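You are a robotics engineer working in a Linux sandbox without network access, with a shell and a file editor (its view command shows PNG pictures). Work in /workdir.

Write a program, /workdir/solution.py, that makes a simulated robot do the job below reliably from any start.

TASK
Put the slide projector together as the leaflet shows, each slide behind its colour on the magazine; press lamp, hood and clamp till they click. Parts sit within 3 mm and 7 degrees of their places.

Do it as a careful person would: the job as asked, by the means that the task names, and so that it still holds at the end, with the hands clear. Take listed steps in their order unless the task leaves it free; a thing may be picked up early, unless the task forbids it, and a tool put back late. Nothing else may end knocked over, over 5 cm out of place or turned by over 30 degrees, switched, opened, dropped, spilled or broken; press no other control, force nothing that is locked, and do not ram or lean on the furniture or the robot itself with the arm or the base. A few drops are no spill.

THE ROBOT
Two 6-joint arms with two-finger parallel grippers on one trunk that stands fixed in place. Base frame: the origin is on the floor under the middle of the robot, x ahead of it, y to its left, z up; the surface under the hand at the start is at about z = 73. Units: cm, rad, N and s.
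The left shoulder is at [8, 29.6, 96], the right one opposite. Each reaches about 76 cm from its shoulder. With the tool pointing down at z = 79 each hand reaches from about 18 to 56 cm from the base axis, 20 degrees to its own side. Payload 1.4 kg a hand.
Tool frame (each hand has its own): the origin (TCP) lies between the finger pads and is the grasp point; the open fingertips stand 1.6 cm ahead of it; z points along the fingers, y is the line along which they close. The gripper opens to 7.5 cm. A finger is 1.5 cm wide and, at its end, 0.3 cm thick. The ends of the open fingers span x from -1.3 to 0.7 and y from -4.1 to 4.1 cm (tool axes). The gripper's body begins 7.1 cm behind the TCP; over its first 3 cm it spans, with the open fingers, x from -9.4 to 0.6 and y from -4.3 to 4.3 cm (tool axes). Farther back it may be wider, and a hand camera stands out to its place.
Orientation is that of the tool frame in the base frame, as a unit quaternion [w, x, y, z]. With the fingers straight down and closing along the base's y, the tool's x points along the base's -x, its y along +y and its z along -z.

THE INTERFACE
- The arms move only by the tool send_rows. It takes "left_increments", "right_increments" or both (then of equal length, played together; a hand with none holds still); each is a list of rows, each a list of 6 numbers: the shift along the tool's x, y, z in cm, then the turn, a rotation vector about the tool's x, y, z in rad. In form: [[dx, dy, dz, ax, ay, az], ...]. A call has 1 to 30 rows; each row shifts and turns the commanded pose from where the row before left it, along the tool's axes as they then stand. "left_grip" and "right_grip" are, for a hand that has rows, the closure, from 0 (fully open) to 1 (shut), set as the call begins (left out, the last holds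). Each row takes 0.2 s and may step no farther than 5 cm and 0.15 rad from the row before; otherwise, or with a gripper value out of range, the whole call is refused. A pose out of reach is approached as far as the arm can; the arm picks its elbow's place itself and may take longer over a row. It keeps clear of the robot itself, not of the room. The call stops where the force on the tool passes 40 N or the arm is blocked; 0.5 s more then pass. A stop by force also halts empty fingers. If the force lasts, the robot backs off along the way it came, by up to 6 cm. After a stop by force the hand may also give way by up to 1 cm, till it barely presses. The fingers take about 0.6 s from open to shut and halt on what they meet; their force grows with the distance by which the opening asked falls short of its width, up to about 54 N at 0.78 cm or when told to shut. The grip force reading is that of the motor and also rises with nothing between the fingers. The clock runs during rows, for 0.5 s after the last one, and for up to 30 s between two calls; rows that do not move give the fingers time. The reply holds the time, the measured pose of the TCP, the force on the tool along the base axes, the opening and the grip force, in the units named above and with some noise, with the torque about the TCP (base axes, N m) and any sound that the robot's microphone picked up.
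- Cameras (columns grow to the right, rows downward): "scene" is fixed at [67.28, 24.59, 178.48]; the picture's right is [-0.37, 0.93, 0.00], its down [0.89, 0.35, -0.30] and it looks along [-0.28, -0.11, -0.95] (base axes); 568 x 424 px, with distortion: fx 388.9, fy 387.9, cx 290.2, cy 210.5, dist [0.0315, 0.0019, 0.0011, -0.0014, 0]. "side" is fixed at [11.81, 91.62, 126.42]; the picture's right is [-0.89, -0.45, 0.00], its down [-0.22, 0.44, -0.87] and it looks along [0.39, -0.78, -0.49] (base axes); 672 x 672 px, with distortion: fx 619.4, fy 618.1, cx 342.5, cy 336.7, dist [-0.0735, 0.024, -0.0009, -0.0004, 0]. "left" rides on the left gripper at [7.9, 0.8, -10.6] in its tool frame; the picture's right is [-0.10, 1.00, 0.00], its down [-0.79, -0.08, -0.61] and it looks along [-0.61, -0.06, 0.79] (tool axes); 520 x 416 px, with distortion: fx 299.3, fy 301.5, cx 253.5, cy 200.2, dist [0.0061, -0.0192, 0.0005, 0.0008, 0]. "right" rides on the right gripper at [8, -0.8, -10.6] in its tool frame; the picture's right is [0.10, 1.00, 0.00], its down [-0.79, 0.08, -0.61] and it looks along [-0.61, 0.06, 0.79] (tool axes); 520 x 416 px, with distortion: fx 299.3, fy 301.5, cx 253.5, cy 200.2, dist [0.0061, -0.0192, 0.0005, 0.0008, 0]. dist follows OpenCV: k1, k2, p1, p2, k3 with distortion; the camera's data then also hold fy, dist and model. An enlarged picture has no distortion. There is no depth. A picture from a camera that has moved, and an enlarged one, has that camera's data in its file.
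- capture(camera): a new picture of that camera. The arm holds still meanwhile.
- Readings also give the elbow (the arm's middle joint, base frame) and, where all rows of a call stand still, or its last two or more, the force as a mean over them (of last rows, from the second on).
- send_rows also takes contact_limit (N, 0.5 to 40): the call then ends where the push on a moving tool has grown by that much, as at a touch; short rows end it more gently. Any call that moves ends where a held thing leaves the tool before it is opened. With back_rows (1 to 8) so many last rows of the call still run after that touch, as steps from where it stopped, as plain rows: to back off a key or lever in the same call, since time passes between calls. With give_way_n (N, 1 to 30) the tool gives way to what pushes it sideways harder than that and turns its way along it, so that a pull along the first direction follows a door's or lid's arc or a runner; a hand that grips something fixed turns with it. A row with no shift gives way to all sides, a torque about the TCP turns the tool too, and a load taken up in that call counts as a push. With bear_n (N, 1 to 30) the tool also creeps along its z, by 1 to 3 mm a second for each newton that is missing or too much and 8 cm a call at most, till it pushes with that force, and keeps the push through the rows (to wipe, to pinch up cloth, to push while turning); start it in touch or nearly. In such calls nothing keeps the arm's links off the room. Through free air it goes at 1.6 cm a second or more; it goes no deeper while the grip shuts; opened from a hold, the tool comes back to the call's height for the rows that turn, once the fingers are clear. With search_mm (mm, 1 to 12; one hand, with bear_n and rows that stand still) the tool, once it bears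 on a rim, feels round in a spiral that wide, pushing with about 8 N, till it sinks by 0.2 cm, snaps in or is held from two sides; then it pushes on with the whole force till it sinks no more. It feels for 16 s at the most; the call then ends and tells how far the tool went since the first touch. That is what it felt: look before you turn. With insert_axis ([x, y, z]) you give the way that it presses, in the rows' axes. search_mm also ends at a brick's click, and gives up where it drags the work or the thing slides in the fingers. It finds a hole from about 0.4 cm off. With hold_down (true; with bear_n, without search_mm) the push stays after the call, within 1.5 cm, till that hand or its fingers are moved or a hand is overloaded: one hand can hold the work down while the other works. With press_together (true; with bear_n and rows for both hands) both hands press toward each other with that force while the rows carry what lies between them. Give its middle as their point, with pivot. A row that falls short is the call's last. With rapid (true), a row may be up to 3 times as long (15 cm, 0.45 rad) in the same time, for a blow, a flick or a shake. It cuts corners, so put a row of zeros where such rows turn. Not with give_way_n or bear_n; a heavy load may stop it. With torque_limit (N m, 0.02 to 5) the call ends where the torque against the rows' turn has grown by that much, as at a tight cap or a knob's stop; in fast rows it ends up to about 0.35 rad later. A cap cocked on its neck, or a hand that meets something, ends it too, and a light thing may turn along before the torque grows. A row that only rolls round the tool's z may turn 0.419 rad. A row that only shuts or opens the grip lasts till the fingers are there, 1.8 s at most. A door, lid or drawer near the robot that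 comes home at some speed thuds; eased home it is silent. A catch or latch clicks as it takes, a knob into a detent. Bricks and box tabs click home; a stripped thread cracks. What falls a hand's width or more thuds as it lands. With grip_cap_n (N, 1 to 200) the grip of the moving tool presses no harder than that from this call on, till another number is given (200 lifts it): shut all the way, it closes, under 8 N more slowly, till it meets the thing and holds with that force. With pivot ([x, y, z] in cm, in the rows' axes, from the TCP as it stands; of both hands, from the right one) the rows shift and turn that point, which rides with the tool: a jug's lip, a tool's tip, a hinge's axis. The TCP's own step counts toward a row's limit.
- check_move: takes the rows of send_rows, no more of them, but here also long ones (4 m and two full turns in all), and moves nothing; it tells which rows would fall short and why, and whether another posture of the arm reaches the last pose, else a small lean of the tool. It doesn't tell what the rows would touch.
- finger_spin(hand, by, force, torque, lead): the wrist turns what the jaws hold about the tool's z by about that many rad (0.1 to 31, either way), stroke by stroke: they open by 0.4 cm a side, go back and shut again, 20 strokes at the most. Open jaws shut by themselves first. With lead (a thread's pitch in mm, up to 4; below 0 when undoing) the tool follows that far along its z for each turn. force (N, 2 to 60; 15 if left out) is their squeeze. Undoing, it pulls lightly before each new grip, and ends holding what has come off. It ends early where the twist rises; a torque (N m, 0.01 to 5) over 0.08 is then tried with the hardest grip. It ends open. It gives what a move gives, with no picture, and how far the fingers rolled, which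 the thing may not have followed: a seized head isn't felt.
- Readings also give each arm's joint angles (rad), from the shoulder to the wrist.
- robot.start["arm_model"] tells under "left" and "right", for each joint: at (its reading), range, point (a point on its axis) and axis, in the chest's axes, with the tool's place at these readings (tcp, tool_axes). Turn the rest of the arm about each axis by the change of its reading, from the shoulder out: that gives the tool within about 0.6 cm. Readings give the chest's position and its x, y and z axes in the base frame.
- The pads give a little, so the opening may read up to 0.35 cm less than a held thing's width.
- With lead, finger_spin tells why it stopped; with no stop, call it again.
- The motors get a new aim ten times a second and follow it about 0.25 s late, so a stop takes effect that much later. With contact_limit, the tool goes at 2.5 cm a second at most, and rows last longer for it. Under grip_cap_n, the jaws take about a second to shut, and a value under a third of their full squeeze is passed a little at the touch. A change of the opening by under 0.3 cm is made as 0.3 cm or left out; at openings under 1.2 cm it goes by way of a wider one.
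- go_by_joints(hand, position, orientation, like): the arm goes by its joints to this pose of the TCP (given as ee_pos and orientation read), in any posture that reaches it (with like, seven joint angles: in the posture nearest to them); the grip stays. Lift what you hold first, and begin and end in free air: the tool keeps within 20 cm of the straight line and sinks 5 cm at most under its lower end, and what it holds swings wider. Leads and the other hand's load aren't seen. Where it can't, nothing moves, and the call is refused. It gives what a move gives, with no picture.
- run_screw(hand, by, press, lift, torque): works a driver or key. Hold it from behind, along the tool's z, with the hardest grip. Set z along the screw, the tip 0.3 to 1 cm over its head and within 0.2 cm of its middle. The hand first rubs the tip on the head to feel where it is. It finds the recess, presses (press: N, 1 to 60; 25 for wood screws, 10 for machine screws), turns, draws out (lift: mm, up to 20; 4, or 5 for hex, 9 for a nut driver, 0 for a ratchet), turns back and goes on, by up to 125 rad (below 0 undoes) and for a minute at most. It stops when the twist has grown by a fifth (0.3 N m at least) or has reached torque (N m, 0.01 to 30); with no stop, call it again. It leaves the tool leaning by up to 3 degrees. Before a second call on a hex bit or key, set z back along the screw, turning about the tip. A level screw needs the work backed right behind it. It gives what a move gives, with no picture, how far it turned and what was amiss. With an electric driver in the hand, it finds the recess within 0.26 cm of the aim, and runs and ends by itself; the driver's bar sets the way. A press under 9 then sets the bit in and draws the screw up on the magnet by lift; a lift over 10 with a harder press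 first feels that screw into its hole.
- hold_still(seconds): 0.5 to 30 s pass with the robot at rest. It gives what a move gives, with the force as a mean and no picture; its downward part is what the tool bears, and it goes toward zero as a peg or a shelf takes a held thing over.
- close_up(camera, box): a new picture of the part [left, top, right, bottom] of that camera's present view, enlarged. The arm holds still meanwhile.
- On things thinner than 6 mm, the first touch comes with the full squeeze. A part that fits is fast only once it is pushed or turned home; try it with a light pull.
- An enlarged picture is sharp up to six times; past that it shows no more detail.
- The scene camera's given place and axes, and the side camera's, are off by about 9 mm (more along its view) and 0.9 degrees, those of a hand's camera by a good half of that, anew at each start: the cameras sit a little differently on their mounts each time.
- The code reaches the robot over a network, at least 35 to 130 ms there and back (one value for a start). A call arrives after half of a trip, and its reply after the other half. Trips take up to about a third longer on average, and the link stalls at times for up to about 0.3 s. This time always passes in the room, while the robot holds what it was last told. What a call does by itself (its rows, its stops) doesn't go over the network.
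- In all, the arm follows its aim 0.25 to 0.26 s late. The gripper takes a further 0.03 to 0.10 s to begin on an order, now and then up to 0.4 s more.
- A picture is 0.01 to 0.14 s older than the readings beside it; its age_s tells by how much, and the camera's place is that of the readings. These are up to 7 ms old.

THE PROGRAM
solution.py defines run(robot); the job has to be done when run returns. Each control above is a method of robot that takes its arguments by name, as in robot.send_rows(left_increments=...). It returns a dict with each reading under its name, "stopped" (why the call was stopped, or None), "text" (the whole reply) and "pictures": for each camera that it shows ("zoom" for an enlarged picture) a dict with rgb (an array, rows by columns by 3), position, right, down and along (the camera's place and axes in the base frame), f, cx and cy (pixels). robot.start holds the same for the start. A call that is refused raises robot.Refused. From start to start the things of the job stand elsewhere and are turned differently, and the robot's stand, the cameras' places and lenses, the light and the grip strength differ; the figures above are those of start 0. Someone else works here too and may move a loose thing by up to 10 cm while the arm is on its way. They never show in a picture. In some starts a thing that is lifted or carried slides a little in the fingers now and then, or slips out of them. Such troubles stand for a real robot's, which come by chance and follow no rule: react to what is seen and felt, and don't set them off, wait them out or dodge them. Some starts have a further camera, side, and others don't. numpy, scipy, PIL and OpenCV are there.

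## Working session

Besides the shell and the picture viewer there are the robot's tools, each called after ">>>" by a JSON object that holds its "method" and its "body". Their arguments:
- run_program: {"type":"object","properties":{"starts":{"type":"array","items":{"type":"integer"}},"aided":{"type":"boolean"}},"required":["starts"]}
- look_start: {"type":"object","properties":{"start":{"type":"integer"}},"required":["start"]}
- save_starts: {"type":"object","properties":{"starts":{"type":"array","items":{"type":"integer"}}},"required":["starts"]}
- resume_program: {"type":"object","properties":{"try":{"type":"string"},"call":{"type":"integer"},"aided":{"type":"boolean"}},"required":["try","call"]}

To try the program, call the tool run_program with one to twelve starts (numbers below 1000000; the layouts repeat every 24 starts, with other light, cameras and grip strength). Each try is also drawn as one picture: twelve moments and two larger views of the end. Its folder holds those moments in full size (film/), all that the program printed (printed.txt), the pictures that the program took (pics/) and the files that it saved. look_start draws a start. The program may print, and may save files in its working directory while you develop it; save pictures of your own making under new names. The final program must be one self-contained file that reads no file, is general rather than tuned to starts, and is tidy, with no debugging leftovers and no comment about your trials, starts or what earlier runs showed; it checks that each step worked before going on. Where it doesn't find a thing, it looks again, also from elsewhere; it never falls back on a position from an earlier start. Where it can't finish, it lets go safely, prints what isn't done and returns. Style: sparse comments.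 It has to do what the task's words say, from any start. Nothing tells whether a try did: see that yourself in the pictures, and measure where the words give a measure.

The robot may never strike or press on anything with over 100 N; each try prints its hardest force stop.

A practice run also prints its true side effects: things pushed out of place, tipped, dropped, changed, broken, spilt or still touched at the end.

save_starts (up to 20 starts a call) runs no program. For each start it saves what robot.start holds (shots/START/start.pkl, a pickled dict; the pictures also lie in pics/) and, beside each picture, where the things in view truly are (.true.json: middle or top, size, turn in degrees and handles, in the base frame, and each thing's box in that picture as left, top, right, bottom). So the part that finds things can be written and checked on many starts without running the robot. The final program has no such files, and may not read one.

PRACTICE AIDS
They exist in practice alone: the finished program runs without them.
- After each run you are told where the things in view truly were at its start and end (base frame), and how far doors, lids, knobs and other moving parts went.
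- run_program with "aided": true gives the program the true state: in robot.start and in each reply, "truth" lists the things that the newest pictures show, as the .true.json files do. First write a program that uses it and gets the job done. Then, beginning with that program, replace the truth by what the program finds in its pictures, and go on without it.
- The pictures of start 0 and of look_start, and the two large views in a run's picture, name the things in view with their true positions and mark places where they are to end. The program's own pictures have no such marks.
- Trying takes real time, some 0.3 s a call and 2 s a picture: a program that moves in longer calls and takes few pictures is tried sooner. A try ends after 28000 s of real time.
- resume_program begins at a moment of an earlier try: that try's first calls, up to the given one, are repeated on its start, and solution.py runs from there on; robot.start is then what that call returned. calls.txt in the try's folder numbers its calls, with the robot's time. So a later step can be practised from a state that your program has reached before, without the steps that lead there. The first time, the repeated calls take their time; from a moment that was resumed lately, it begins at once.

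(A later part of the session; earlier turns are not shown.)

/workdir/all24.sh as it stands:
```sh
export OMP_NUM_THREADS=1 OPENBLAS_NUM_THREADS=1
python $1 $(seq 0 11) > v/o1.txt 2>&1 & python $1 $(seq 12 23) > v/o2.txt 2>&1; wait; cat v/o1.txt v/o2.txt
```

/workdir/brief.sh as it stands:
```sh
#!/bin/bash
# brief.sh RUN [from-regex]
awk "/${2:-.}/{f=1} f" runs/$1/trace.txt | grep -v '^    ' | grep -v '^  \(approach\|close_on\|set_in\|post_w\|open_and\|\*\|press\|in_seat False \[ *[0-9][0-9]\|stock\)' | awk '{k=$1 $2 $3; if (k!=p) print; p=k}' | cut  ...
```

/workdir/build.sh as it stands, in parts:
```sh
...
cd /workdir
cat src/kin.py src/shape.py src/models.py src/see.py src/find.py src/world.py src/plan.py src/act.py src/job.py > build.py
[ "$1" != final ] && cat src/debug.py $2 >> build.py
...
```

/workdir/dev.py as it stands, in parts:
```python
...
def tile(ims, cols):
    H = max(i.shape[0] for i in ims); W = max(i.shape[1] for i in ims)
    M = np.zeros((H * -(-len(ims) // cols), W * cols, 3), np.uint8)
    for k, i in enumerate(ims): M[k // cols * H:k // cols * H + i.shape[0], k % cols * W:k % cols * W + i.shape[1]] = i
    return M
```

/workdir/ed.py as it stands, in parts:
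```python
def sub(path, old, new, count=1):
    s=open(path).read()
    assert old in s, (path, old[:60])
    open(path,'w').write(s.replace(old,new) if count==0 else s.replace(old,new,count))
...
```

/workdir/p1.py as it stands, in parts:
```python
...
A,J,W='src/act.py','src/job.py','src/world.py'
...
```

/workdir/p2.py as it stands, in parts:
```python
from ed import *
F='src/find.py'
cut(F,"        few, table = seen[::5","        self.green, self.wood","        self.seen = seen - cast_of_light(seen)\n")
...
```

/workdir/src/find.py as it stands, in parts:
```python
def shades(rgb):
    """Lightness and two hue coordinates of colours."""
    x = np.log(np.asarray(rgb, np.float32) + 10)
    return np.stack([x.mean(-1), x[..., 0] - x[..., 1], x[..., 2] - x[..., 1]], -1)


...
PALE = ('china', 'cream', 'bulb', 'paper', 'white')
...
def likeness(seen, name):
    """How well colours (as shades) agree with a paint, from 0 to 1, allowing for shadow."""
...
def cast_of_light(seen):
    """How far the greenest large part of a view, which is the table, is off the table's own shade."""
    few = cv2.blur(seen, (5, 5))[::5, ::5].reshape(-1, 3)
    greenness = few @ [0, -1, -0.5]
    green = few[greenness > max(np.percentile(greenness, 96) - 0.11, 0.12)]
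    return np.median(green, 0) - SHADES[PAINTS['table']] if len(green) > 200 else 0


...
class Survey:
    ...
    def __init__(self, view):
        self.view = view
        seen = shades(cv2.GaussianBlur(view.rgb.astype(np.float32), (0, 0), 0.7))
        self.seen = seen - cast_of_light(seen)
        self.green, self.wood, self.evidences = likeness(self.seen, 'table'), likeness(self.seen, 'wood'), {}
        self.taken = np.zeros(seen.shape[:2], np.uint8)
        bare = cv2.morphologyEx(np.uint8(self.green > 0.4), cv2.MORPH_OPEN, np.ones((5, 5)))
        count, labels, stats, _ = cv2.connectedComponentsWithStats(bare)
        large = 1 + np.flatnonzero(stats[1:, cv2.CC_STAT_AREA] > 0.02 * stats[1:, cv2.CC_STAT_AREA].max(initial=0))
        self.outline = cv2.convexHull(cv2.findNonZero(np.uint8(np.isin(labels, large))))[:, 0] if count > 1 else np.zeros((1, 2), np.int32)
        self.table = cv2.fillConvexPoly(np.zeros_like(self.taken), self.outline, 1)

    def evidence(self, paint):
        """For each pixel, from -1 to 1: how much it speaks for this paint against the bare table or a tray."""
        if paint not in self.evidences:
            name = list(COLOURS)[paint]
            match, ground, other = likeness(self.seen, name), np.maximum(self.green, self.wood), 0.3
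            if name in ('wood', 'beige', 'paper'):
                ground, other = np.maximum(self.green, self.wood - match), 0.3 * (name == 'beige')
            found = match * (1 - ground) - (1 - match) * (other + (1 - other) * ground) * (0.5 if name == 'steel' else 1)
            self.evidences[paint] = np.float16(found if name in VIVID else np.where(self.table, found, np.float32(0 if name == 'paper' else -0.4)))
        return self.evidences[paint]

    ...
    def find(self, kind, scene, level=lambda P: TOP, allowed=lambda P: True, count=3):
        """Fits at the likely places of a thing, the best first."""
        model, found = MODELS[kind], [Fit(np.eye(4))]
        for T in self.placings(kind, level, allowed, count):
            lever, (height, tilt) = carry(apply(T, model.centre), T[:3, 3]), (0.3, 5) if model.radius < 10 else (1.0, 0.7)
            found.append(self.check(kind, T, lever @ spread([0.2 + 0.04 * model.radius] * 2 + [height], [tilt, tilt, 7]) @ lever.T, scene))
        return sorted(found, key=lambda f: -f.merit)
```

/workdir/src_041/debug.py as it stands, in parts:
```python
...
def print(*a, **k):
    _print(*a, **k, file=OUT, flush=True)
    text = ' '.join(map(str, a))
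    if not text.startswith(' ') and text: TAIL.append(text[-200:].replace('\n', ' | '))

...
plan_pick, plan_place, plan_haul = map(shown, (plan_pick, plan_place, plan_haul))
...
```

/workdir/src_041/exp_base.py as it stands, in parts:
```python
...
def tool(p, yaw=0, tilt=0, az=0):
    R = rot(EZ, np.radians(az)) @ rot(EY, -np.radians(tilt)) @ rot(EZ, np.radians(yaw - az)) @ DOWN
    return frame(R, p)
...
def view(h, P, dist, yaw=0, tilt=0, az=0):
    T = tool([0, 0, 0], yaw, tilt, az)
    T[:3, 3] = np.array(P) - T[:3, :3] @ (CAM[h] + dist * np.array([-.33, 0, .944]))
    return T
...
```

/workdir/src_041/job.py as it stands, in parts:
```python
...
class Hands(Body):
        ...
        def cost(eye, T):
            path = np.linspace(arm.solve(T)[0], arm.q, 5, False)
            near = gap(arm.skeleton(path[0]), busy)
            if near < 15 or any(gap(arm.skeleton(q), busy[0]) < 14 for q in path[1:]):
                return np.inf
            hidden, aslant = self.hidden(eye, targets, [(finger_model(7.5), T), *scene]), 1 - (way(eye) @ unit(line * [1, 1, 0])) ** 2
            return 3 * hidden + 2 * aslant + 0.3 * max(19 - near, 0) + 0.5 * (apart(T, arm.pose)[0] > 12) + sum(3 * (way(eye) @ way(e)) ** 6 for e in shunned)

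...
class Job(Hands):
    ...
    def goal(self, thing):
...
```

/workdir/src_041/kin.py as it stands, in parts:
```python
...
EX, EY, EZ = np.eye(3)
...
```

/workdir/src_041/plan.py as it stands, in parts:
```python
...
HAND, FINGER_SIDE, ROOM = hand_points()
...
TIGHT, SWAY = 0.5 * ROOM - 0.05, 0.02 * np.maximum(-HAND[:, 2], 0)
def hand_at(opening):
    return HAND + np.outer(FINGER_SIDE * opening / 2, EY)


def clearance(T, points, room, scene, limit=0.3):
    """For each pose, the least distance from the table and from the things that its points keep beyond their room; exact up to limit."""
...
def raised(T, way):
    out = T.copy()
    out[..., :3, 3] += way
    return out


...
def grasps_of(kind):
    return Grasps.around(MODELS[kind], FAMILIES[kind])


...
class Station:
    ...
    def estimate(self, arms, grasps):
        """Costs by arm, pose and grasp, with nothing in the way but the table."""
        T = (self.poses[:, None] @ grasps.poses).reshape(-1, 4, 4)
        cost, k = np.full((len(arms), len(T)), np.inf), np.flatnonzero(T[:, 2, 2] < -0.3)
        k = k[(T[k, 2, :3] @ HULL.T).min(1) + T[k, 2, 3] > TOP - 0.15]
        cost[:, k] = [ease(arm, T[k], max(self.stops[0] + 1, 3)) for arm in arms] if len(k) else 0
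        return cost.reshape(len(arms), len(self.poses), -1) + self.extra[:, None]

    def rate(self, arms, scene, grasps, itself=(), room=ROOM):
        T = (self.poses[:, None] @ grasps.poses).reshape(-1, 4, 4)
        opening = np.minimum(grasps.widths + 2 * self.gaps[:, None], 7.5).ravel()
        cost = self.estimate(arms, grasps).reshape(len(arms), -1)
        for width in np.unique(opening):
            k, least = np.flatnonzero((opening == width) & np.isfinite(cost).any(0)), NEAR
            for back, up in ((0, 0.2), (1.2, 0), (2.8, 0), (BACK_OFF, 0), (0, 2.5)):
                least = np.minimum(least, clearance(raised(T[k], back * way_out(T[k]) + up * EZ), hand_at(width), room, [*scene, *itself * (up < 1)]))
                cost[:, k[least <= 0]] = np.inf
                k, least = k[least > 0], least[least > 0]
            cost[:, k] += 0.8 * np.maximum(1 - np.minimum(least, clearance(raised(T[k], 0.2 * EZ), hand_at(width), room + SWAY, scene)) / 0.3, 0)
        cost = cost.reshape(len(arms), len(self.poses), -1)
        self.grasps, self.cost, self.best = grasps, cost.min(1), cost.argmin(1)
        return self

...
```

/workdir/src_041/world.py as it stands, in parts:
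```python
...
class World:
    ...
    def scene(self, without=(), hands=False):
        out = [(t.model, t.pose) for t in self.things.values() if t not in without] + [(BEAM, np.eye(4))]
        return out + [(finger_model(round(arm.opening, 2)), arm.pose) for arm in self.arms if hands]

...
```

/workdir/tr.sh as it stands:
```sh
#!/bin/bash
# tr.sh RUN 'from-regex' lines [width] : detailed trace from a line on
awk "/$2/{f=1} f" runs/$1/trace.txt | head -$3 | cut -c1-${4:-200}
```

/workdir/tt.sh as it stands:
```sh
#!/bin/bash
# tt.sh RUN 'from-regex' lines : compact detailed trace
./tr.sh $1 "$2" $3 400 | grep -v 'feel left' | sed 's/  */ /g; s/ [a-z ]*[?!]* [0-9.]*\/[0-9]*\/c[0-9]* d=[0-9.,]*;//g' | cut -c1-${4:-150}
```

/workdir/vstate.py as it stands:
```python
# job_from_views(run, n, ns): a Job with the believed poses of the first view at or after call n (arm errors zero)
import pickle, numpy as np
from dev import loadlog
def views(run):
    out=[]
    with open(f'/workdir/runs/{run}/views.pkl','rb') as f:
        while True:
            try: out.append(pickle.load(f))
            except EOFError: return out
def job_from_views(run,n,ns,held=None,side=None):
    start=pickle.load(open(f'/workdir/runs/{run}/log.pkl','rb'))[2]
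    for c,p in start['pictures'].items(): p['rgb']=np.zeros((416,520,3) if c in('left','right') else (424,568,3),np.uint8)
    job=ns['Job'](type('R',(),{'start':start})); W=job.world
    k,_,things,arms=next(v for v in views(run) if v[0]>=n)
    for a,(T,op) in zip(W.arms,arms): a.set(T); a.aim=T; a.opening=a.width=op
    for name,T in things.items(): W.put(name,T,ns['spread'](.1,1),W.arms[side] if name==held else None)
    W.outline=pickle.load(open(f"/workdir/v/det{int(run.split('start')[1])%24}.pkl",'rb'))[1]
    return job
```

```bash
cd /workdir && export OMP_NUM_THREADS=1 OPENBLAS_NUM_THREADS=1 && cat > t46.py <<'E'
from lib import *
from vstate import *
job=job_from_views('041_start173',380,globals()); W=job.world; t=W['clamp']; goal=job.goal(t)
g=grasps_of('clamp'); sc=W.scene([t]); goal.rate(W.arms,sc,g)
T,op=goal.tool(1,14); print(g.poses[14].round(2),op, goal.cost[1,14])
for w in (op,5.38,5.12):
    print(w,[clearance(raised(T,h*EZ),hand_at(w),r,sc)[0].round(2) for h in (0.2,0) for r in (ROOM,TIGHT,0)])
m=plan_pick(W,t,goal,0); print(m.a,m.g,m.cost,g.widths[m.g],g.poses[m.g].round(2))
E
python t46.py; ./tt.sh 041_start173 '@395' 14 160; ./brief.sh 041_start173 'does not go' | head -20
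```

```text
[[ 0.79 -0.    0.61 -0.9 ]
 [-0.   -1.    0.    0.  ]
 [ 0.61 -0.   -0.79  1.62]
 [ 0.    0.    0.    1.  ]] 5.9399999999999995 1.1297997788588259
5.9399999999999995 [np.float32(0.09), np.float32(0.2), np.float32(0.22), np.float32(0.09), np.float32(0.2), np.float32(0.22)]
5.38 [np.float32(-0.11), np.float32(0.0), np.float32(0.02), np.float32(-0.13), np.float32(-0.01), np.float32(0.02)]
5.12 [np.float32(-0.13), np.float32(-0.02), np.float32(0.0), np.float32(-0.15), np.float32(-0.03), np.float32(0.0)]
1 14 1.8536622311145656 5.38 [[ 0.79 -0.    0.61 -0.9 ]
 [-0.   -1.    0.    0.  ]
 [ 0.61 -0.   -0.79  1.62]
 [ 0.    0.    0.    1.  ]]
 @395 *clamp 0.65/186/c2 d=0.07,0.2
 #396 t=826.4 r n=14 [55.54, -3.87, 82.83] F[3.2, 0.5, -0.2] op=5.12/31.4 
 #397 t=829.8 r n=14 [55.36, -4.01, 82.48] F[-3.0, 0.3, -0.7] op=5.12/31.2 
 #398 t=833.5 r n=15 [55.63, -3.97, 81.42] F[-2.0, -0.2, 0.6] op=5.12/31.2 
 #399 t=837.4 r n=17 [55.62, -4.03, 81.26] F[0.1, 0.6, 4.4] op=5.12/31.5 
 bear [ 0.23 -0.07 -0.15] [-0.4 -0.1 -0.7]
 #400 t=841.6 r n=18 [55.6, -3.93, 81.41] F[-1.7, -1.3, 2.0] op=5.12/31.3 
 #401 t=845.5 r n=17 [55.68, -4.15, 81.28] F[0.2, -0.4, 4.3] op=5.12/30.9 
 bear [ 0.28 -0.17 -0.14] [-0.3 -0.2 -0.5]
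 #402 t=850.1 r n=20 [55.62, -4.11, 82.88] F[0.1, 0.6, -0.5] op=5.12/31.2 
 @403 *clamp 0.63/149/c1 d=0.01,0.1
 @404 *clamp 0.62/185/c3 d=0.12,0.2
the clamp does not go in
  plan_place R g=0 w=5.12 cost=4.87 skew=0 tilts 0>55 via [ 68.44 -24.79  75.03] up [-1.  0.  0.] 1.4s
  witness ok
  plan_pick R g=300 w=5.38 cost=1.21 skew=0 tilts 46>45  0.1s
  plan_place R g=0 w=5.15 cost=0.71 skew=0 tilts 0>47  0.1s
  witness ok
  in_seat True [0.03 0.03 1.63] [8.44 4.04 5.22]
  witness ok
  clicked True
  in_seat True [0.05 0.09 2.09] [8.48 4.02 5.16]
 == magazine (call 581, t=1330.7)
  plan_pick R g=354 w=5.67 cost=1.31 skew=0 tilts 15>15  0.1s
  plan_place R g=0 w=5.64 cost=0.03 skew=0 tilts 0>15  0.0s
  witness ok
  in_seat True [0.03 0.03 0.5 ] [ 0.97 -4.8   3.03]
  labels
  labels ['green', 'red', 'white', 'blue', 'yellow', 'purple', 'orange']
 == green (call 610, t=1388.8)
  plan_pick R g=222 w=0.30 cost=0.28 skew=0 tilts 22>22  0.4s
  plan_place R g=0 w=0.23 cost=0.08 skew=0 tilts 0>22  0.1s
```

```bash
cd /workdir && export OMP_NUM_THREADS=1 OPENBLAS_NUM_THREADS=1 && python - <<'E'
from ed import *
sub('src/plan.py','''        cost = self.estimate(arms, grasps).reshape(len(arms), -1)
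        for width in np.unique(opening):''','''        cost, shut = self.estimate(arms, grasps).reshape(len(arms), -1), np.tile(grasps.widths, len(self.poses))
        for width in np.unique(shut):
            k = np.flatnonzero((shut == width) & np.isfinite(cost).any(0))
            cost[:, k[clearance(raised(T[k], 0.2 * EZ), hand_at(width), room - 0.03, scene) <= 0]] = np.inf
        for width in np.unique(opening):''')
E
python t46.py | tail -5; bash all24.sh t4.py > v/t4_after.txt; diff <(sed 's/ [0-9]*s$//' v/t4_before.txt | sort -n) <(sed 's/ [0-9]*s$//' v/t4_after.txt | sort -n)
```

```text
5.12 [np.float32(-0.45), np.float32(-0.17), np.float32(0.0), np.float32(-0.45), np.float32(-0.17), np.float32(0.0)]
1 204 2.407267975961693 5.38 [[ 0.71 -0.    0.71 -0.99]
 [-0.   -1.    0.    0.  ]
 [ 0.71 -0.   -0.71  2.97]
 [ 0.    0.    0.    1.  ]]
7c7
< 6 x=46 pull [-9. -2.] R w=0.8 c=0.5 tilt=30 |  lamp*!4.5 cond*4.2 clam*9.8
---
> 6 x=46 pull [-9. -2.] R w=0.8 c=0.5 tilt=30 |  lamp*!4.5 cond*4.2 clam*10.0
22,23c22,23
< 21 x=44 pull [-7.  0.] R w=0.8 c=0.5 tilt=30 |  lamp*!7.2 hood~5.1 clam*9.1
< 22 x=47 pull [-16.   0.] L w=0.8 c=1.7 tilt=53 |  lamp*!5.4 cond3.0 drag4N9cm/65/8.0 lens!2.3
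---
> 21 x=44 pull [-7.  0.] R w=0.8 c=0.5 tilt=30 |  lamp*!8.1 hood~5.1 clam*9.1
> 22 x=47 pull [-16.   0.] L w=0.8 c=1.7 tilt=53 |  lamp*!5.4 cond*4.9 cond3.0 drag4N9cm/65/8.0 lens!2.3
```

```bash
cd /workdir && export OMP_NUM_THREADS=1 OPENBLAS_NUM_THREADS=1 && cat t44.py; python t44.py | head -40; grep -n "COLOURS" -A12 src/shape.py | head -30
```

```text
from lib import *
import glob
table=SHADES[PAINTS['table']]; rows=[]
for s in [*range(40),*range(1000,1100)]:
    st=startof(s); row=[s]
    for c in ('scene','left','right'):
        rgb=st['pictures'][c]['rgb'].astype(np.float32)
        seen = shades(cv2.GaussianBlur(rgb, (0, 0), 1.5)); g=seen[...,1]+seen[...,2]
        m=g<np.percentile(g,3)+0.1
        noise=np.median(np.abs(rgb-cv2.GaussianBlur(rgb,(0,0),1.5))[m])
        row+= [*(np.median(seen[m],0)-table),noise,m.mean(),(rgb.max(2)>250).mean()]
    rows.append(row)
R=np.array(rows); np.save('v/light.npy',R)
for j,c in enumerate(('scene','left','right')):
    for k,n in enumerate(('L','h1','h2','noise','share','sat')):
        v=R[:,1+6*j+k]; o=np.argsort(v)
        print(c,n,'sd %.3f'%v.std(),' '.join('%d:%.2f'%(R[i,0],v[i]) for i in [*o[:3],*o[-3:]]))
scene L sd 0.101 1025:-0.26 1064:-0.25 1087:-0.22 10:0.18 1029:0.19 1016:0.22
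scene h1 sd 0.023 15:-0.06 1094:-0.06 27:-0.05 26:0.07 1091:0.07 1061:0.08
scene h2 sd 0.020 1091:-0.07 26:-0.06 1053:-0.04 17:0.03 15:0.04 1094:0.06
scene noise sd 0.304 1025:0.52 1063:0.53 1080:0.54 33:1.56 1008:1.63 14:1.63
scene share sd 0.043 1087:0.09 1039:0.09 1052:0.10 1016:0.31 1095:0.32 1094:0.33
scene sat sd 0.010 6:0.00 28:0.00 25:0.00 29:0.04 1099:0.05 1016:0.08
left L sd 0.113 1021:-0.09 1016:-0.05 1075:-0.02 1078:0.46 35:0.46 1042:0.66
left h1 sd 0.026 1077:-0.09 1039:-0.06 1054:-0.05 1048:0.06 1064:0.09 22:0.09
left h2 sd 0.023 1018:-0.07 1064:-0.07 22:-0.06 1058:0.05 1065:0.05 1041:0.06
left noise sd 0.305 1015:0.47 1077:0.50 8:0.50 1091:1.57 1098:1.61 1033:1.61
left share sd 0.058 1061:0.17 5:0.18 1013:0.19 19:0.42 1003:0.42 8:0.49
left sat sd 0.014 0:0.00 7:0.00 6:0.00 35:0.05 1011:0.07 1042:0.10
right L sd 0.117 39:-0.19 1066:-0.14 1027:-0.11 1086:0.41 1079:0.41 1058:0.67
right h1 sd 0.030 1015:-0.07 1045:-0.07 38:-0.06 1000:0.09 1095:0.09 1074:0.10
right h2 sd 0.022 1071:-0.07 1098:-0.06 1053:-0.06 1005:0.04 1045:0.04 1072:0.05
right noise sd 0.342 1083:0.47 1092:0.48 1095:0.50 30:1.65 1013:1.66 1032:1.89
right share sd 0.081 1002:0.07 18:0.07 1098:0.07 1020:0.30 1025:0.30 1044:0.30
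right sat sd 0.024 1:0.00 7:0.00 9:0.00 1020:0.04 1086:0.05 1058:0.27
```

```bash
cd /workdir && cat src/world.py
```

```text
class Filter:
    """One Kalman filter for the errors of the arms and cameras and for the poses of all that stands free."""

    def __init__(self):
        self.cov, self.blocks = np.zeros((0, 0)), {}

    def reset(self, owner, cov):
        if owner not in self.blocks:
            self.blocks[owner] = slice(len(self.cov), len(self.cov) + len(cov))
            self.cov = np.pad(self.cov, (0, len(cov)))
        k = self.blocks[owner]
        self.cov[k], self.cov[:, k] = 0, 0
        self.cov[k, k] = cov

    def loosen(self, owner, cov, keep=1.0):
        k = self.blocks[owner]
        self.cov[k] *= np.reshape(keep, (-1, 1))
        self.cov[:, k] *= keep
        self.cov[k, k] += cov

    def rows(self, terms):
        H = np.zeros((6, len(self.cov)))
        for owner, J in terms:
            H[:, self.blocks[owner]] += J
        return H

    def doubt(self, terms):
        H = self.rows(terms)
        return H @ self.cov @ H.T

    def tie(self, owner, terms, cov):
        """Lets an owner's error be the given sum of other errors, plus some of its own."""
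        self.reset(owner, cov)
        H, k = self.rows(terms), self.blocks[owner]
        across = H @ self.cov
        self.cov[k] += across
        self.cov[:, k] += across.T
        self.cov[k, k] += across @ H.T

    def update(self, terms, info, vector, noise):
        H = self.rows(terms)
        gain = self.cov @ H.T @ np.linalg.inv(np.eye(6) + info @ (H @ self.cov @ H.T + noise))
        self.cov -= gain @ info @ H @ self.cov
        self.cov = (self.cov + self.cov.T) / 2
        step = gain @ vector
        for owner, k in self.blocks.items():
            owner.nudge(step[k])


def both(T):
    return np.kron(np.eye(2), T[:3, :3])


class Place:
    """An estimated pose, free or riding on a parent."""

    def __init__(self, local, parent=None):
        self.local, self.parent, self.surprises = local, parent, 0.0

    @property
    def pose(self):
        return self.parent.pose @ self.local if self.parent else self.local

    def nudge(self, delta):
        self.local = moved(self.local, delta)

    def terms(self, point):
        """How each estimated error moves a point that rides on this place."""
        own = carry(self.pose[:3, 3], point)
        return [(self, own @ both(self.parent.pose)), *self.parent.terms(point)] if self.parent else [(self, own)]


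class Thing(Place):
    def __init__(self, name, pose):
        super().__init__(pose)
        self.name, self.kind = name, name.rstrip(' 12')
        self.model, self.seen = MODELS[self.kind], 0

    @property
    def centre(self):
        return apply(self.pose, self.model.centre)


def pose_of(picture):
    return frame(Rot.from_matrix(np.stack([picture[k] for k in ('right', 'down', 'along')], 1)).as_matrix(), picture['position'])


class Arm:
    """Where a hand truly is, from its readings and the estimated errors of its joints and its mounting."""

    DOUBT = np.concatenate([np.full(6, 0.04), np.full(3, 0.5), np.full(3, 0.014), np.full(6, 0.005), np.full(6, 0.003)]) ** 2
    MASSES = np.array([0, 0.7, 0.7, 0.4, 0.4, 0.7]) * 0.098

    def __init__(self, side, start):
        self.side, self.kin = side, Kinematics(start['arm_model'][side], np.array(start['chest position']))
        self.error = np.zeros(len(self.DOUBT))
        self.set(self.take(start))
        picture = start['pictures'][side]
        self.lens = {k: picture[k] for k in ('f', 'cx', 'cy')} | {'size': np.array(picture['rgb'].shape[1::-1])}
        self.mount = inv(self.read) @ pose_of(picture)
        self.camera = Place(self.mount, self)
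        self.aim, self.rests, self.width = self.read, 3, 0.0

    def take(self, reply):
        w, x, y, z = reply[self.side + '_orientation']
        self.opening, self.squeeze = reply[self.side + '_opening'], reply[self.side + '_grasp_force']
        self.force = np.array(reply[self.side + '_wrist_force'])
        return frame(Rot.from_quat([x, y, z, w]).as_matrix(), reply[self.side + '_ee_pos'])

    def set(self, read):
        self.read, self.q = read, self.kin.solve(read)[0]
        self.nudge(0)

    def axes(self, q):
        """The joints' axes, points on them, and the torque of the arm's weight on each."""
        links = [np.eye(4), *self.kin.chain(q)]
        axes = np.array([T[:3, :3] @ a for T, a in zip(links, self.kin.axis)])
        points = np.array([apply(T, p) for T, p in zip(links, self.kin.point)])
        weights = np.array([apply(T, p) for T, p in zip(links[1:], self.kin.point[[1, 2, 3, 4, 5, 5]])])
        torque = [np.cross(weights[j:] - points[j], -EZ).T @ self.MASSES[j:] @ axes[j] for j in range(6)]
        return axes, points, np.array(torque)

    def skeleton(self, q):
        joints, T = self.axes(q)[1], self.kin.forward(q)
        hand = apply(T, [(0, 0, 0), (0, 0, 4), (7, 0, -11), (-6, 0, -8), (-4.4, 0, -15)])
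        return np.vstack([np.linspace(joints[2], joints[3], 4), joints[4], hand])

    def hides(self, eye, thing):
        return thing.parent is self or np.linalg.norm(np.cross(self.skeleton(self.q) - eye, unit(thing.centre - eye)), axis=1).min() < 7

    def offsets(self, q):
        return self.error[:6] + self.error[12:18] * self.axes(q)[2] + self.error[18:]

    def nudge(self, delta):
        self.error = self.error + delta
        self.stand = moved(shift(self.kin.base), self.error[6:12]) @ shift(-self.kin.base)
        self.pose = self.stand @ self.kin.forward(self.q + self.offsets(self.q)) @ inv(self.kin.forward(self.q)) @ self.read

    def terms(self, point):
        axes, points, torque = self.axes(self.q + self.error[:6])
        J = np.vstack([np.cross(axes, point - points).T, axes.T])
        return [(self, np.hstack([J, carry(self.kin.base, point), J * torque, J]))]

    def solve(self, T):
        """Joint readings for true poses, the reach left over and the distance from the joint stops."""
        q, spare, _ = self.kin.solve(inv(self.stand) @ T)
        q = q - self.error[:6]
        return q, spare, np.minimum(q - self.kin.range[:, 0], self.kin.range[:, 1] - q).min(-1)

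    def true(self, q):
        return self.stand @ self.kin.forward(q + self.error[:6])

    def reading(self, T):
        q = self.solve(T)[0]
        return self.kin.forward(q + self.error[:6] - self.offsets(q))


FLAT = spread([0, 0, 0.03], [0.1, 0.1, 0])
BLUR = spread(0.02, 0.1)


def blur(eye, thing):
    """What a fit leaves open: distance and angles of small things, and the place in its own plane of a held plate seen edge-on."""
    ray, A = 0.015 * (thing.centre - eye) / thing.model.radius, both(thing.pose)
    edge_on = thing.kind in PLATES and isinstance(thing.parent, Arm) and abs(unit(ray) @ thing.pose[:3, 0]) < 0.2
    return BLUR + np.pad(np.outer(ray, ray), (0, 3)) + spread(0, 1.5 / thing.model.radius) + edge_on * A @ spread([0, 3, 3], [60, 0, 0]) @ A.T


def in_range(P):
    return 15 < P[0] < 105 and abs(P[1]) < 80


class World:
    """What is known about the arms, the cameras and the things on the table."""

    def __init__(self, start):
        self.filter, self.things, self.last_seen, self.handled = Filter(), {}, {}, set()
        self.arms = [Arm(side, start) for side in ('left', 'right')]
        for arm in self.arms:
            self.unlearn(arm)
        self.overhead = Place(pose_of(start['pictures']['scene']))
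        A = both(self.overhead.pose)
        self.filter.reset(self.overhead, A @ spread([0.4, 0.4, 1.3], 0.6) @ A.T)
        self.outline, self.looks, self.missed, self.refuted = np.zeros((0, 3)), 0, [], []

    def __getitem__(self, name):
        return self.things[name]

    def unlearn(self, arm):
        arm.nudge(-arm.error)
        arm.camera.local, arm.camera.surprises = arm.mount, 0.0
        self.filter.reset(arm, np.diag(arm.DOUBT))
        self.filter.reset(arm.camera, spread(0.45, 0.4))

    def scene(self, without=(), hands=False):
        out = [(t.model, t.pose) for t in self.things.values() if t not in without] + [(BEAM, np.eye(4))]
        return out + [(finger_model(round(arm.opening, 2)), arm.pose) for arm in self.arms if hands]

    def riders(self, place):
        return [r for t in self.things.values() if t.parent is place for r in (t, *self.riders(t))]

    def follow(self, arm, read):
        """Takes a new reading; the play in the joints is drawn anew as they turn."""
        before = arm.q
        arm.set(read)
        keep = np.ones(len(arm.DOUBT))
        keep[18:] = np.exp(-(np.abs(arm.q - before) + 0.3 * np.abs(arm.q - before).max()) / 0.3)
        self.filter.loosen(arm, np.diag(arm.DOUBT * (1 - keep ** 2)), keep)
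        arm.nudge(arm.error * (keep - 1))

    def level(self, P):
        """The height of what lies under points: the table, a tray or the projector's deck."""
        height = np.zeros(np.shape(P)[:-1])
        for name, half, top in (('optics tray', (10.7, 15), BOARD), ('slide tray', (10.7, 15), BOARD), ('projector', (13.5, 8.8), DECK)):
            if name in self.things:
                height = np.maximum(height, top * (np.abs(apply(inv(self[name].pose), P)[..., :2]) < half).all(-1))
        return TOP + height

    def seen_from(self, camera, place):
        point = place.pose[:3, 3]
        return place.terms(point) + [(owner, -J) for owner, J in camera.terms(point)]

    def absorb(self, view, camera, place, result, noise=BLUR):
        """Takes a fit into the filter; it must have been made with the camera's present pose."""
        seen, cov = inv(camera.pose) @ result.pose, self.filter.cov
        for _ in range(1 + 2 * (np.abs(difference(result.pose, place.pose)).max() > 0.5)):
            self.filter.cov = cov.copy()
            vector = result.info @ difference(camera.pose @ seen, place.pose) + result.pull
            self.filter.update(self.seen_from(camera, place), result.info, vector, noise)
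        view.pose = camera.pose

    def measure(self, view, camera, thing, extra=0, start=None):
        """Fits a thing near where it is believed to be."""
        cov, riders = 2.5 * self.filter.doubt(self.seen_from(camera, thing)) + spread(0.08, 0.4) + extra, self.riders(thing)
        return fit(view, thing.model, thing.pose, cov, self.scene([thing, *riders], True), [(t.model, inv(thing.pose) @ t.pose) for t in riders], start)

    def upset(self, thing):
        """How a thing may have moved unseen: slid in the fingers, been pushed along the table, or knocked."""
        if isinstance(thing.parent, Arm):
            point, cov = np.array([0, 0, 0.7]), spread([0.5, 0.03, 0.5], [1.5, 10, 1.5])
        else:
            point = apply(thing.local, thing.model.centre)
            cov = spread([3.5, 3.5, 0.01], [0.05, 0.05, 10]) if thing.model.radius > 10 else spread([0.8, 0.8, 0.4], 12)
        lever = carry(point, thing.local[:3, 3])
        return lever @ cov @ lever.T

    def confirm(self, view, camera, thing, suspect=False):
        """Measures a thing, also farther off where it fits badly or is suspect, and learns from a good fit."""
        result = self.measure(view, camera, thing)
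        if result.count > 40 and not result.good:
            result = max(result, self.measure(view, camera, thing, start=result.pose), key=lambda f: f.merit)
        among_likes, wide = thing.kind in PLATES and isinstance(thing.parent, Thing) and not result.false, self.upset(thing)
        if thing.model.radius > 10 and result.count > 300:
            camera.surprises = 0.8 * camera.surprises + (not result.good or result.cost > 10)
        jumped = result.good and result.cost > 10 and thing.parent is None
        if jumped and not suspect and thing.model.radius > 10 and result.count < 200:
            return result
        if (suspect and not among_likes) or (result.count > 150 and not result.good and thing.parent is None):
            A = both(thing.parent.pose) if thing.parent else np.eye(6) * (1 if suspect or thing.model.radius < 10 else 0.25)
            other = self.measure(view, camera, thing, A @ wide @ A.T)
            least = result.support + (0.1 if result.good else 0.05 if result.fair else -0.02)
            if isinstance(thing.parent, Thing):
                least = max(result.support + 0.12, 0.55 - 0.12 * result.false) if other.count > 100 and self.oddness(thing.name, other.pose) < 1 else 1
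            if other.good and other.support > least:
                result, jumped = other, True
        if jumped:
            self.filter.loosen(thing, wide)
        if result.good or (result.fair and suspect):
            self.absorb(view, camera, thing, result, blur(view.eye, thing))
            thing.seen = self.looks
        elif result.count > 150 and result.support < (0.31 if result.count > 300 else 0.22) and thing.model.radius > 5:
            self.missed.append(thing)
        return result

    def observe(self, view, camera, focus=None):
        """Learns from all that a view shows, the large things first; returns the fit of the thing in focus."""
        self.looks, self.missed = self.looks + 1, []
        loose = [t for t in self.things.values() if t is not focus and t.name != 'leaflet' and (t.parent is None or t.model.radius > 5)]
        near = [t for t in loose if view.depth(t.centre) > 3 and view.holds(view.project(t.centre), -t.model.radius * view.f / view.depth(t.centre))]
        counts = {t: len(Edges(view, t.model, t.pose, self.scene([t], True), 8).index) for t in near}
        for thing in sorted(near, key=lambda t: -counts[t] * t.model.radius ** 0.5):
            if counts[thing] >= 20:
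                self.confirm(view, camera, thing)
        return self.confirm(view, camera, focus, True) if focus else None

    def put(self, name, pose, cov, parent=None):
        thing = self.things.setdefault(name, Thing(name, pose))
        thing.parent, thing.local = parent, inv(parent.pose) @ pose if parent else pose
        A = both(inv(parent.pose)) if parent else np.eye(6)
        self.filter.reset(thing, A @ cov @ A.T)
        return thing

    def forget(self, thing):
        self.last_seen[thing.name] = self.things.pop(thing.name).centre

    def hand_over(self, thing, parent, cov):
        """Lets a thing ride on another parent, or on none, from where it now is."""
        pose = thing.pose
        terms = thing.terms(pose[:3, 3]) + [(o, -J) for o, J in (parent.terms(pose[:3, 3]) if parent else [])]
        A = both(inv(parent.pose)) if parent else np.eye(6)
        own = sum(J for o, J in terms if o is thing)
        cov = cov + self.filter.doubt([(thing, own)])
        self.filter.tie(thing, [(o, A @ J) for o, J in terms if o is not thing], A @ cov @ A.T)
        thing.parent, thing.local = parent, inv(parent.pose) @ pose if parent else pose

    def adopt(self, view, camera, name, result):
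        """Starts a thing anew from a fit; large things lie flat on the table."""
        T, model = result.pose, MODELS[name.rstrip(' 12')]
        if model.radius > 10:
            flat = frame(rot(EZ, np.arctan2(T[1, 0], T[0, 0])), T[:3, 3] + (T[:3, 3] - view.eye) * (TOP - T[2, 3]) / (T[2, 3] - view.eye[2]))
            thing = self.put(name, flat, FLAT + spread([5, 5, 0], [0, 0, 10]))
        else:
            lever = carry(apply(T, model.centre), T[:3, 3])
            thing = self.put(name, T, lever @ spread([3, 3, 0.35], [5, 5, 15]) @ lever.T)
        self.absorb(view, camera, thing, result, BLUR if model.radius > 10 and name != 'leaflet' else 9 * BLUR + spread(0.3, 1) * (name == 'leaflet'))
        return thing

    def oddness(self, name, T):
        """How much speaks against a pose: another thing is there, it was not there before, it leans, or it is on the dark projector."""
        model = MODELS[kind := name.rstrip(' 12')]
        centre, core = apply(T, model.centre), apply(T, 0.3 * model.centre + 0.7 * model.skin(0.8))
        others = [t for t in self.things.values() if t.name != name and model.radius < 10]
        shared = max([(t.model.distance(apply(inv(t.pose), core + 0.6 * EZ * (t.model.radius > 10))) < 0.12).mean() for t in others], default=0)
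        refuted = sum(n == name and np.linalg.norm(P - centre) < 1.5 for n, P in self.refuted)
        aboard = (name != 'projector' and self.on_deck(centre)) * (0.15 if name in self.handled else 0.4)
        return (shared > 0.35) + 0.15 * refuted + 0.1 * (kind in PLATES and 0.3 < abs(T[2, 0]) < 0.9) + aboard

    def on_deck(self, P):
        return self.level(P) > TOP + BOARD

    def discover(self, survey, camera, name, least=0.3):
        """Looks for a thing all over a view, and starts it anew where it is found."""
        kind, thing = name.rstrip(' 12'), self.things.get(name)
        scene = self.scene([thing, *self.riders(thing)] if thing else [], True)
        if MODELS[kind].radius > 10:
            found = survey.find(kind, scene, allowed=in_range, count=2)
        else:
            over_deck = lambda P: self.on_deck(P + (survey.view.eye - P) * (DECK + 1) / (survey.view.eye[2] - TOP))
            found = survey.find(kind, scene, self.level, lambda P: in_range(P) and not over_deck(P), 4)
            found += survey.find(kind, scene, lambda P: TOP + DECK, over_deck, 2)
        merit, result = max(((f.merit - self.oddness(name, f.pose), f) for f in found), key=lambda pair: pair[0])
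        if merit > least:
            thing = self.adopt(survey.view, camera, name, result)
            survey.take(thing.model, thing.pose)
        return merit > least

    def find_trays(self, survey):
        """Finds the two trays and what stands in their holders."""
        view = survey.view
        first = survey.find('board', self.scene(), allowed=in_range)[0].pose
        second = survey.find('board', self.scene(), allowed=lambda P: in_range(P) and np.linalg.norm(P - first[:3, 3]) > 25)[0].pose
        ways = [[T, T @ turn(EZ, np.pi)] for T in (first, second)]
        holder = lambda T, x: T @ shift(x, HOLDER_Y, BOARD + 2.5)
        colours = lambda T: np.array([[survey.agreement(MODELS[c], holder(T, x)) for c in LABELS] for x, _ in SLIDE_HOLDERS])
        k, slides = max(((k, T) for k in (0, 1) for T in ways[k]), key=lambda way: colours(way[1]).max(1).sum())
        optics = max(ways[1 - k], key=lambda T: sum(survey.check(name, holder(T, x), spread(0.2, 2), self.scene()).merit
                                                    for name, x in (('mirror', -7.5), ('filter', 7.5))))
        for name, T in (('slide tray', inv(view.pose) @ slides), ('optics tray', inv(view.pose) @ optics)):
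            result = survey.check(name, view.pose @ T, spread([0.3, 0.3, 0.7], 1), self.scene())
            if result.merit > 0.3:
                self.adopt(view, self.overhead, name, result)
        held, around = [], self.scene()
        if 'optics tray' in self.things:
            held += [(name, holder(self['optics tray'].pose, x), 'optics tray', 0.15) for name, x in (('mirror', -7.5), ('filter', 7.5))]
        if 'slide tray' in self.things:
            T = self['slide tray'].pose
            held += [(LABELS[c], holder(T, SLIDE_HOLDERS[h][0]), 'slide tray', 0.15) for h, c in zip(*linear_sum_assignment(-colours(T)))]
            held.append(('lens', T @ shift(LENS_REST[0] + LENS_OFFSET, LENS_REST[1], 3.31), 'slide tray', 0.5))
        for name, T, tray, least in held:
            if survey.check(name, T, spread(0.08, 1), around + [(MODELS[n], P) for n, P, _, _ in held if n != name]).merit > least:
                survey.take(self.put(name, T, spread([0.06, 0.06, 0.03], [1.5, 1.5, 1]), self[tray]).model, T)

    def take_stock(self, survey, fitted=()):
        """Checks what is known against a view from overhead, and looks for all that is missing or has moved."""
        view, merits = survey.view, {}
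        self.looks += 1
        for thing in sorted(self.things.values(), key=lambda t: -t.model.radius):
            if thing.model.radius > 10:
                merits[thing.name] = float(thing.name == 'leaflet' or self.confirm(view, self.overhead, thing, True).good)
            elif thing.name not in fitted and not any(arm.hides(view.eye, thing) for arm in self.arms):
                merits[thing.name] = survey.check(thing.kind, thing.pose, spread(0.15, 2), self.scene([thing], True)).merit + 0.2 * bool(thing.parent)
            if 'tray' not in thing.name and merits.get(thing.name, 1) > 0.35:
                survey.take(thing.model, thing.pose, 0 if thing.name == 'projector' else -1)
        if not merits.get('projector'):
            self.discover(survey, self.overhead, 'projector')
        if not any('tray' in name for name in self.things):
            self.find_trays(survey)
        for name in ('leaflet', 'hood', 'magazine', 'lens', 'clamp', 'lamp', 'condenser 1', 'condenser 2', 'mirror', 'filter', *LABELS):
            if name not in self.things or merits.get(name, 1) <= 0.35:
                self.discover(survey, self.overhead, name, 0.45 if name in self.things else 0.3)
        if not len(self.outline):
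            self.outline = view.on_level(survey.outline, TOP)
```

```bash
cd /workdir && export OMP_NUM_THREADS=1 OPENBLAS_NUM_THREADS=1 && grep -n "COLOURS =" -A8 src/*.py | cut -c1-260 | head -14; python - <<'E'
from ed import *
sub('src/find.py','''        seen = shades(cv2.GaussianBlur(view.rgb.astype(np.float32), (0, 0), 0.7))
        self.seen = seen - cast_of_light(seen)
''','''        seen = shades(rgb := cv2.GaussianBlur(view.rgb.astype(np.float32), (0, 0), 0.7))
        self.seen, self.glare = seen - cast_of_light(seen), (rgb.max(-1) > 248) & (rgb.min(-1) > 215)
''')
sub('src/find.py','''match, ground, other = likeness(self.seen, name), np.maximum''','''match, ground, other = np.maximum(likeness(self.seen, name), self.glare & (name in PALE)), np.maximum''')
E
(python t45.py '1.45,1.35,1.25' runs/039_* runs/040_start16* > v/o1.txt &  python t45.py '1.45,1.35,1.25' runs/040_start1[45]* runs/041_* > v/o2.txt; wait); cat v/o1.txt v/o2.txt
```

```text
src/models.py:3:COLOURS = {
src/models.py-4-    'unknown': (100, 100, 100), 'glass': (100, 100, 100), 'table': (62, 78, 66), 'wood': (134, 110, 75),
src/models.py-5-    'deck': (93, 97, 97), 'dark': (47, 47, 45), 'finger': (56, 55, 52), 'china': (178, 174, 157),
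src/models.py-6-    'cream': (151, 146, 125), 'beige': (129, 116, 87), 'steel': (134, 133, 123), 'brass': (133, 105, 44),
src/models.py-7-    'bulb': (141, 138, 124), 'scarlet': (133, 63, 54), 'filter': (70, 109, 74), 'paper': (194, 188, 168),
src/models.py-8-    'red': (143, 64, 53), 'orange': (174, 105, 57), 'yellow': (175, 149, 61), 'green': (70, 105, 68),
src/models.py-9-    'blue': (59, 78, 115), 'purple': (89, 64, 105), 'white': (172, 168, 154)}
src/models.py-10-PAINTS = {name: k for k, name in enumerate(COLOURS)}
src/models.py-11-LABELS = ('red', 'orange', 'yellow', 'green', 'blue', 'purple', 'white')
--
src/models_param.py:3:COLOURS = {'unknown': (100, 100, 100), 'glass': (100, 100, 100), 'table': (62, 78, 66), 'wood': (134, 110, 75), 'deck': (93, 97, 97), 'dark': (47, 47, 45), 'finger': (56, 55, 52), 'china': (178, 174, 157), 'cream': (151, 146, 125), 'beige
src/models_param.py-4-PAINTS = {name: k for k, name in enumerate(COLOURS)}
src/models_param.py-5-
src/models_param.py-6-
121 []; 123 []; 125 []; 131 []; 134 []; 136 []; 138 []; 140 []; 142 []; 143 []; 160 []; 162 []; 165 []; 166 []; 167 []; 145 []; 148 []; 149 []; 157 []; 158 []; 168 []; 169 []; 170 []; 171 []; 172 []; 173 []; 174 []; 175 []; 176 []; 189 []; 
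```

```bash
cd /workdir && export OMP_NUM_THREADS=1 OPENBLAS_NUM_THREADS=1 && (python t45.py '0.72,0.78,0.82' runs/039_* runs/040_start16* > v/o1.txt &  python t45.py '0.72,0.78,0.82' runs/040_start1[45]* runs/041_* > v/o2.txt; wait); cat v/o1.txt v/o2.txt; echo; for r in runs/041_*; do echo "$r: $(grep -v '^ ' $r/trace.txt | cut -c1-90 | tr '\n' '|')"; done
```

```text
121 []; 123 []; 125 []; 131 ['magazine:2']; 134 []; 136 []; 138 []; 140 []; 142 []; 143 []; 160 []; 162 []; 165 []; 166 []; 167 []; 145 []; 148 []; 149 []; 157 []; 158 []; 168 []; 169 []; 170 []; 171 []; 172 []; 173 []; 174 []; 175 []; 176 []; 189 []; 
runs/041_start168: the clamp has moved|The projector is put together.|cpu 104 calls 622|
runs/041_start169: the condenser 2 is not where it was|The projector is put together.|cpu 117 calls 643|
runs/041_start170: the lamp slipped out of the fingers|found lamp[33.8  1.2 74. ] missing []|The projector is put together.|cpu 92 calls 572|
runs/041_start171: The projector is put together.|cpu 105 calls 638|
runs/041_start172: The projector is put together.|cpu 91 calls 579|
runs/041_start173: the clamp does not go in|The projector is put together.|cpu 118 calls 817|
runs/041_start174: the condenser 2 is not where it was|the right arm was held up|found missing []|The projector is put together.|cpu 153 calls 763|
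runs/041_start175: the magazine slipped out of the fingers|found magazine[ 53.5 -20.5  75.2] missing []|The projector is put together.|cpu 103 calls 631|
runs/041_start176: the projector is nowhere to be seen|Not done: lamp, mirror, condenser 1, condenser 2, filter, hood, lens, clamp, magazine, red|cpu 24 calls 51|
runs/041_start189: shove hood F=0.0 [62.4 27.4 78.2] to [59.4 18.1 78.2] by -6|found hood[60.  18.2 77.8] missing []|the magazine slipped out of the fingers|found magazine[ 46.7 -30.1  75.3] missing []|The projector is put together.|cpu 105 calls 641|
```

```bash
cd /workdir; ./tt.sh 041_start174 '== condenser 2' 50 150 | grep -v '^ @[0-9]*$'; echo ......; grep -n -B14 -A14 'held up' runs/041_start174/trace.txt | sed 's/  */ /g' | cut -c1-260
```

```text
 == condenser 2 (call 168, t=368.3)
 in_seat False [48.13 5.53 92.43] [ 6.77 -43.56 0.76]
 plan_pick L g=1413 w=5.00 cost=4.53 skew=0 tilts 41>45 via [53. 42. 76.3] up [ 0. 0. -1.] 1.9s
 approach (call 168)
 plan_pick L g=1413 w=5.00 cost=4.53 skew=0 tilts 41>45 via [53. 42. 76.3] up [ 0. 0. -1.] 1.9s
 #169 t=377.0 l n=18 [52.07, 48.29, 86.74] F[0.9, 0.7, 0.2] op=5.92/0.0 
 #170 t=379.7 l n=10 [50.82, 48.15, 82.45] F[-3.2, -1.2, -0.7] op=7.5/0.1 
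 @171 *condenser 0.51/264/c2 d=0.11,0.4
 plan_pick L g=1413 w=5.00 cost=4.03 skew=0 tilts 41>45 via [53. 42. 76.3] up [ 0. 0. -1.] 1.8s
 close_on (call 171)
 #172 t=384.4 l n=10 [52.04, 48.46, 86.68] F[1.2, 0.0, 1.1] op=5.9/0.0 
 #173 t=389.0 l n=20 [52.67, 48.76, 78.88] F[0.8, -0.7, 0.4] op=5.9/0.1 
 @174 *condenser!! 0.08/212/c3 d=0.00,0.0
the condenser 2 is not where it was
 search (call 174)
 #175 t=391.8 l n=9 [45.73, 45.32, 87.09] F[0.1, 0.1, 0.3] op=7.5/0.1 
 in_seat False [53.7 5.54 91.2 ] [ 3.52 -49.54 0.75]
 plan_pick L g=1317 w=5.00 cost=4.72 skew=0 tilts 47>45 via [53. 52. 75.5] up [ 0. 0. -1.] 1.8s
 approach (call 176)
 plan_pick L g=1221 w=5.00 cost=4.81 skew=0 tilts 47>45 via [53. 52. 75.5] up [ 0. 0. -1.] 1.8s
 #177 t=398.4 l n=9 [55.28, 52.36, 87.18] F[1.2, -1.4, 0.3] op=6.05/0.0 
 #178 t=400.8 l n=9 [53.89, 52.42, 81.66] F[-1.6, -0.8, 0.1] op=7.45/0.1 
 @179 *condenser 0.58/255/c1 d=0.20,0.7
 plan_pick L g=1221 w=5.00 cost=4.63 skew=0 tilts 47>45 via [53. 52. 75.5] up [ 0. 0. -1.] 1.8s
 close_on (call 179)
 #180 t=405.3 l n=9 [55.13, 52.62, 86.52] F[1.2, 1.3, -0.1] op=5.88/0.0 
 #181 t=409.9 l n=20 [56.11, 52.92, 78.97] F[0.3, -0.2, -1.2] op=5.88/0.0 
 @182 l *condenser 0.55/111/c4 d=0.74,18.0
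 #183 t=416.8 l n=30 [57.71, 53.17, 75.89] F[1.6, 0.8, 1.0] op=5.88/0.1 
 #184 t=419.6 l n=11 [57.68, 53.4, 75.84] F[-0.6, -0.4, 1.1] op=5.88/0.0 
 #185 t=421.0 l n=2 [57.64, 53.39, 75.84] F[-0.7, -0.5, -0.2] op=4.97/27.1 
 #186 t=422.2 l n=3 [57.45, 53.17, 77.34] F[-0.7, -0.2, -0.8] op=4.97/26.5 
 #187 t=424.6 l n=9 [57.27, 53.01, 87.06] F[-2.1, -0.8, -1.4] op=4.97/26.3 
 @188 *condenser 0.58/205/c4 d=0.68,16.0
 plan_place L g=0 w=4.97 cost=5.91 skew=0 tilts 0>29 via [51. 52. 73.75] up [-1. 0. 0.] 3.2s
 set_in (call 188)
 #189 t=432.5 l n=19 [50.41, 53.77, 86.11] F[0.7, 0.1, 0.0] op=4.97/26.5 
 post_witness (call 189)
 #190 t=437.3 r n=20 [34.83, 22.37, 87.92] F[-0.5, -2.1, 0.3] op=7.5/0.1 
 witness ok
 @191 *condenser 0.68/232/c1 d=0.07,2.6
 @192 r *condenser 0.72/97/c0 d=0.25,0.2
 #193 t=440.1 l n=8 [50.39, 53.92, 77.63] F[-3.0, -1.7, 0.4] op=4.97/26.3 
 #194 t=443.8 l n=15 [50.29, 53.73, 76.36] F[-0.1, 0.1, -0.8] op=4.97/26.1 
 @195 *condenser 0.58/211/c0 d=0.00,0.1
 @196 *condenser 0.46/166/c0 d=0.10,0.0
 #197 t=447.7 l n=13 [50.57, 53.89, 75.39] F[-0.7, -0.6, 1.2] op=4.97/25.5 
 open_and_leave (call 197)
......
532- plan_pick R g=2023 w=0.64 cost=5.71 skew=0 tilts 31>30 via [40.88 -6. 74.23] up [-1. 0. 0.] 1.6s
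533- approach (call 370)
534- plan_pick R g=2023 w=0.64 cost=5.71 skew=0 tilts 31>30 via [40.88 -6. 74.23] up [-1. 0. 0.] 1.6s
535- #371 t=858.0 l n=30 [14.6, 61.65, 101.49] F[0.2, 0.8, 1.9] op=7.45/0.1 
536- #372 t=862.0 r n=17 [60.45, -27.96, 86.41] F[2.2, 0.0, -0.4] op=4.05/0.1 
537- #373 t=865.0 r n=11 [54.97, -29.69, 82.33] F[-2.7, -0.1, -0.2] op=7.5/0.0 
538- @374 r magazine 0.56/528/c1 d=0.15,0.2; slide tra 0.82/207/c0 d=0.04,0.1; *clamp 0.59/220/c8 d=0.36,1.6
539- plan_pick R g=2023 w=0.64 cost=5.22 skew=0 tilts 30>30 via [40.88 -6. 74.23] up [-1. 0. 0.] 1.6s
540- close_on (call 374)
541- #375 t=869.7 r n=11 [60.61, -27.86, 85.71] F[-4.6, -1.5, -0.6] op=4.0/0.0 
542- #376 t=874.1 r n=19 [60.93, -28.23, 79.0] F[0.9, 0.1, -1.9] op=1.52/0.2 
543- @377 r magazine 0.63/841/c0 d=0.05,0.1; slide tra 0.79/187/c0 d=0.01,0.1; *clamp 0.65/181/c12 d=0.40,1.3
544- #378 t=879.4 r n=21 [61.96, -28.91, 78.05] F[1.1, 0.4, 4.1] op=1.55/0.6 
545- #379 t=880.6 r n=3 [62.12, -28.8, 78.23] F[3.9, 1.2, 0.2] op=1.52/0.1 
546:the right arm was held up
547- #380 t=881.4 r n=1 [62.08, -28.88, 78.16] F[1.5, 0.6, 1.5] op=1.52/0.1 
548- #381 t=884.0 r n=10 [60.89, -28.18, 85.49] F[-1.0, -0.3, -1.1] op=1.52/0.1 
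549- #382 t=889.1 r n=22 [14.35, -60.55, 101.29] F[0.8, -0.3, 0.4] op=1.52/0.1 
550- stock @389
551- *slide tra 0.73/560/c0 d=0.01,0.0
552- *optics tr 0.75/529/c0 d=0.01,0.0
553- *projector 0.52/602/c0 d=0.00,0.0
554-found missing []
555- in_seat False [ 41.65 5.42 103.38] [-22.85 31.94 1.67]
556- plan_pick R g=2023 w=0.64 cost=5.71 skew=0 tilts 30>30 via [40.88 -6. 74.23] up [-1. 0. 0.] 1.5s
557- approach (call 389)
558- plan_pick R g=2295 w=3.77 cost=5.72 skew=0 tilts 23>23 via [40.88 -6. 74.23] up [-1. 0. 0.] 1.5s
559- #390 t=899.2 r n=21 [57.84, -27.93, 85.77] F[-1.4, -0.3, -0.8] op=4.62/0.1 
560- @391 r magazine 0.67/503/c0 d=0.10,0.1; slide tra 0.83/182/c0 d=0.01,0.0; *clamp 0.59/199/c23 d=0.68,0.7
```

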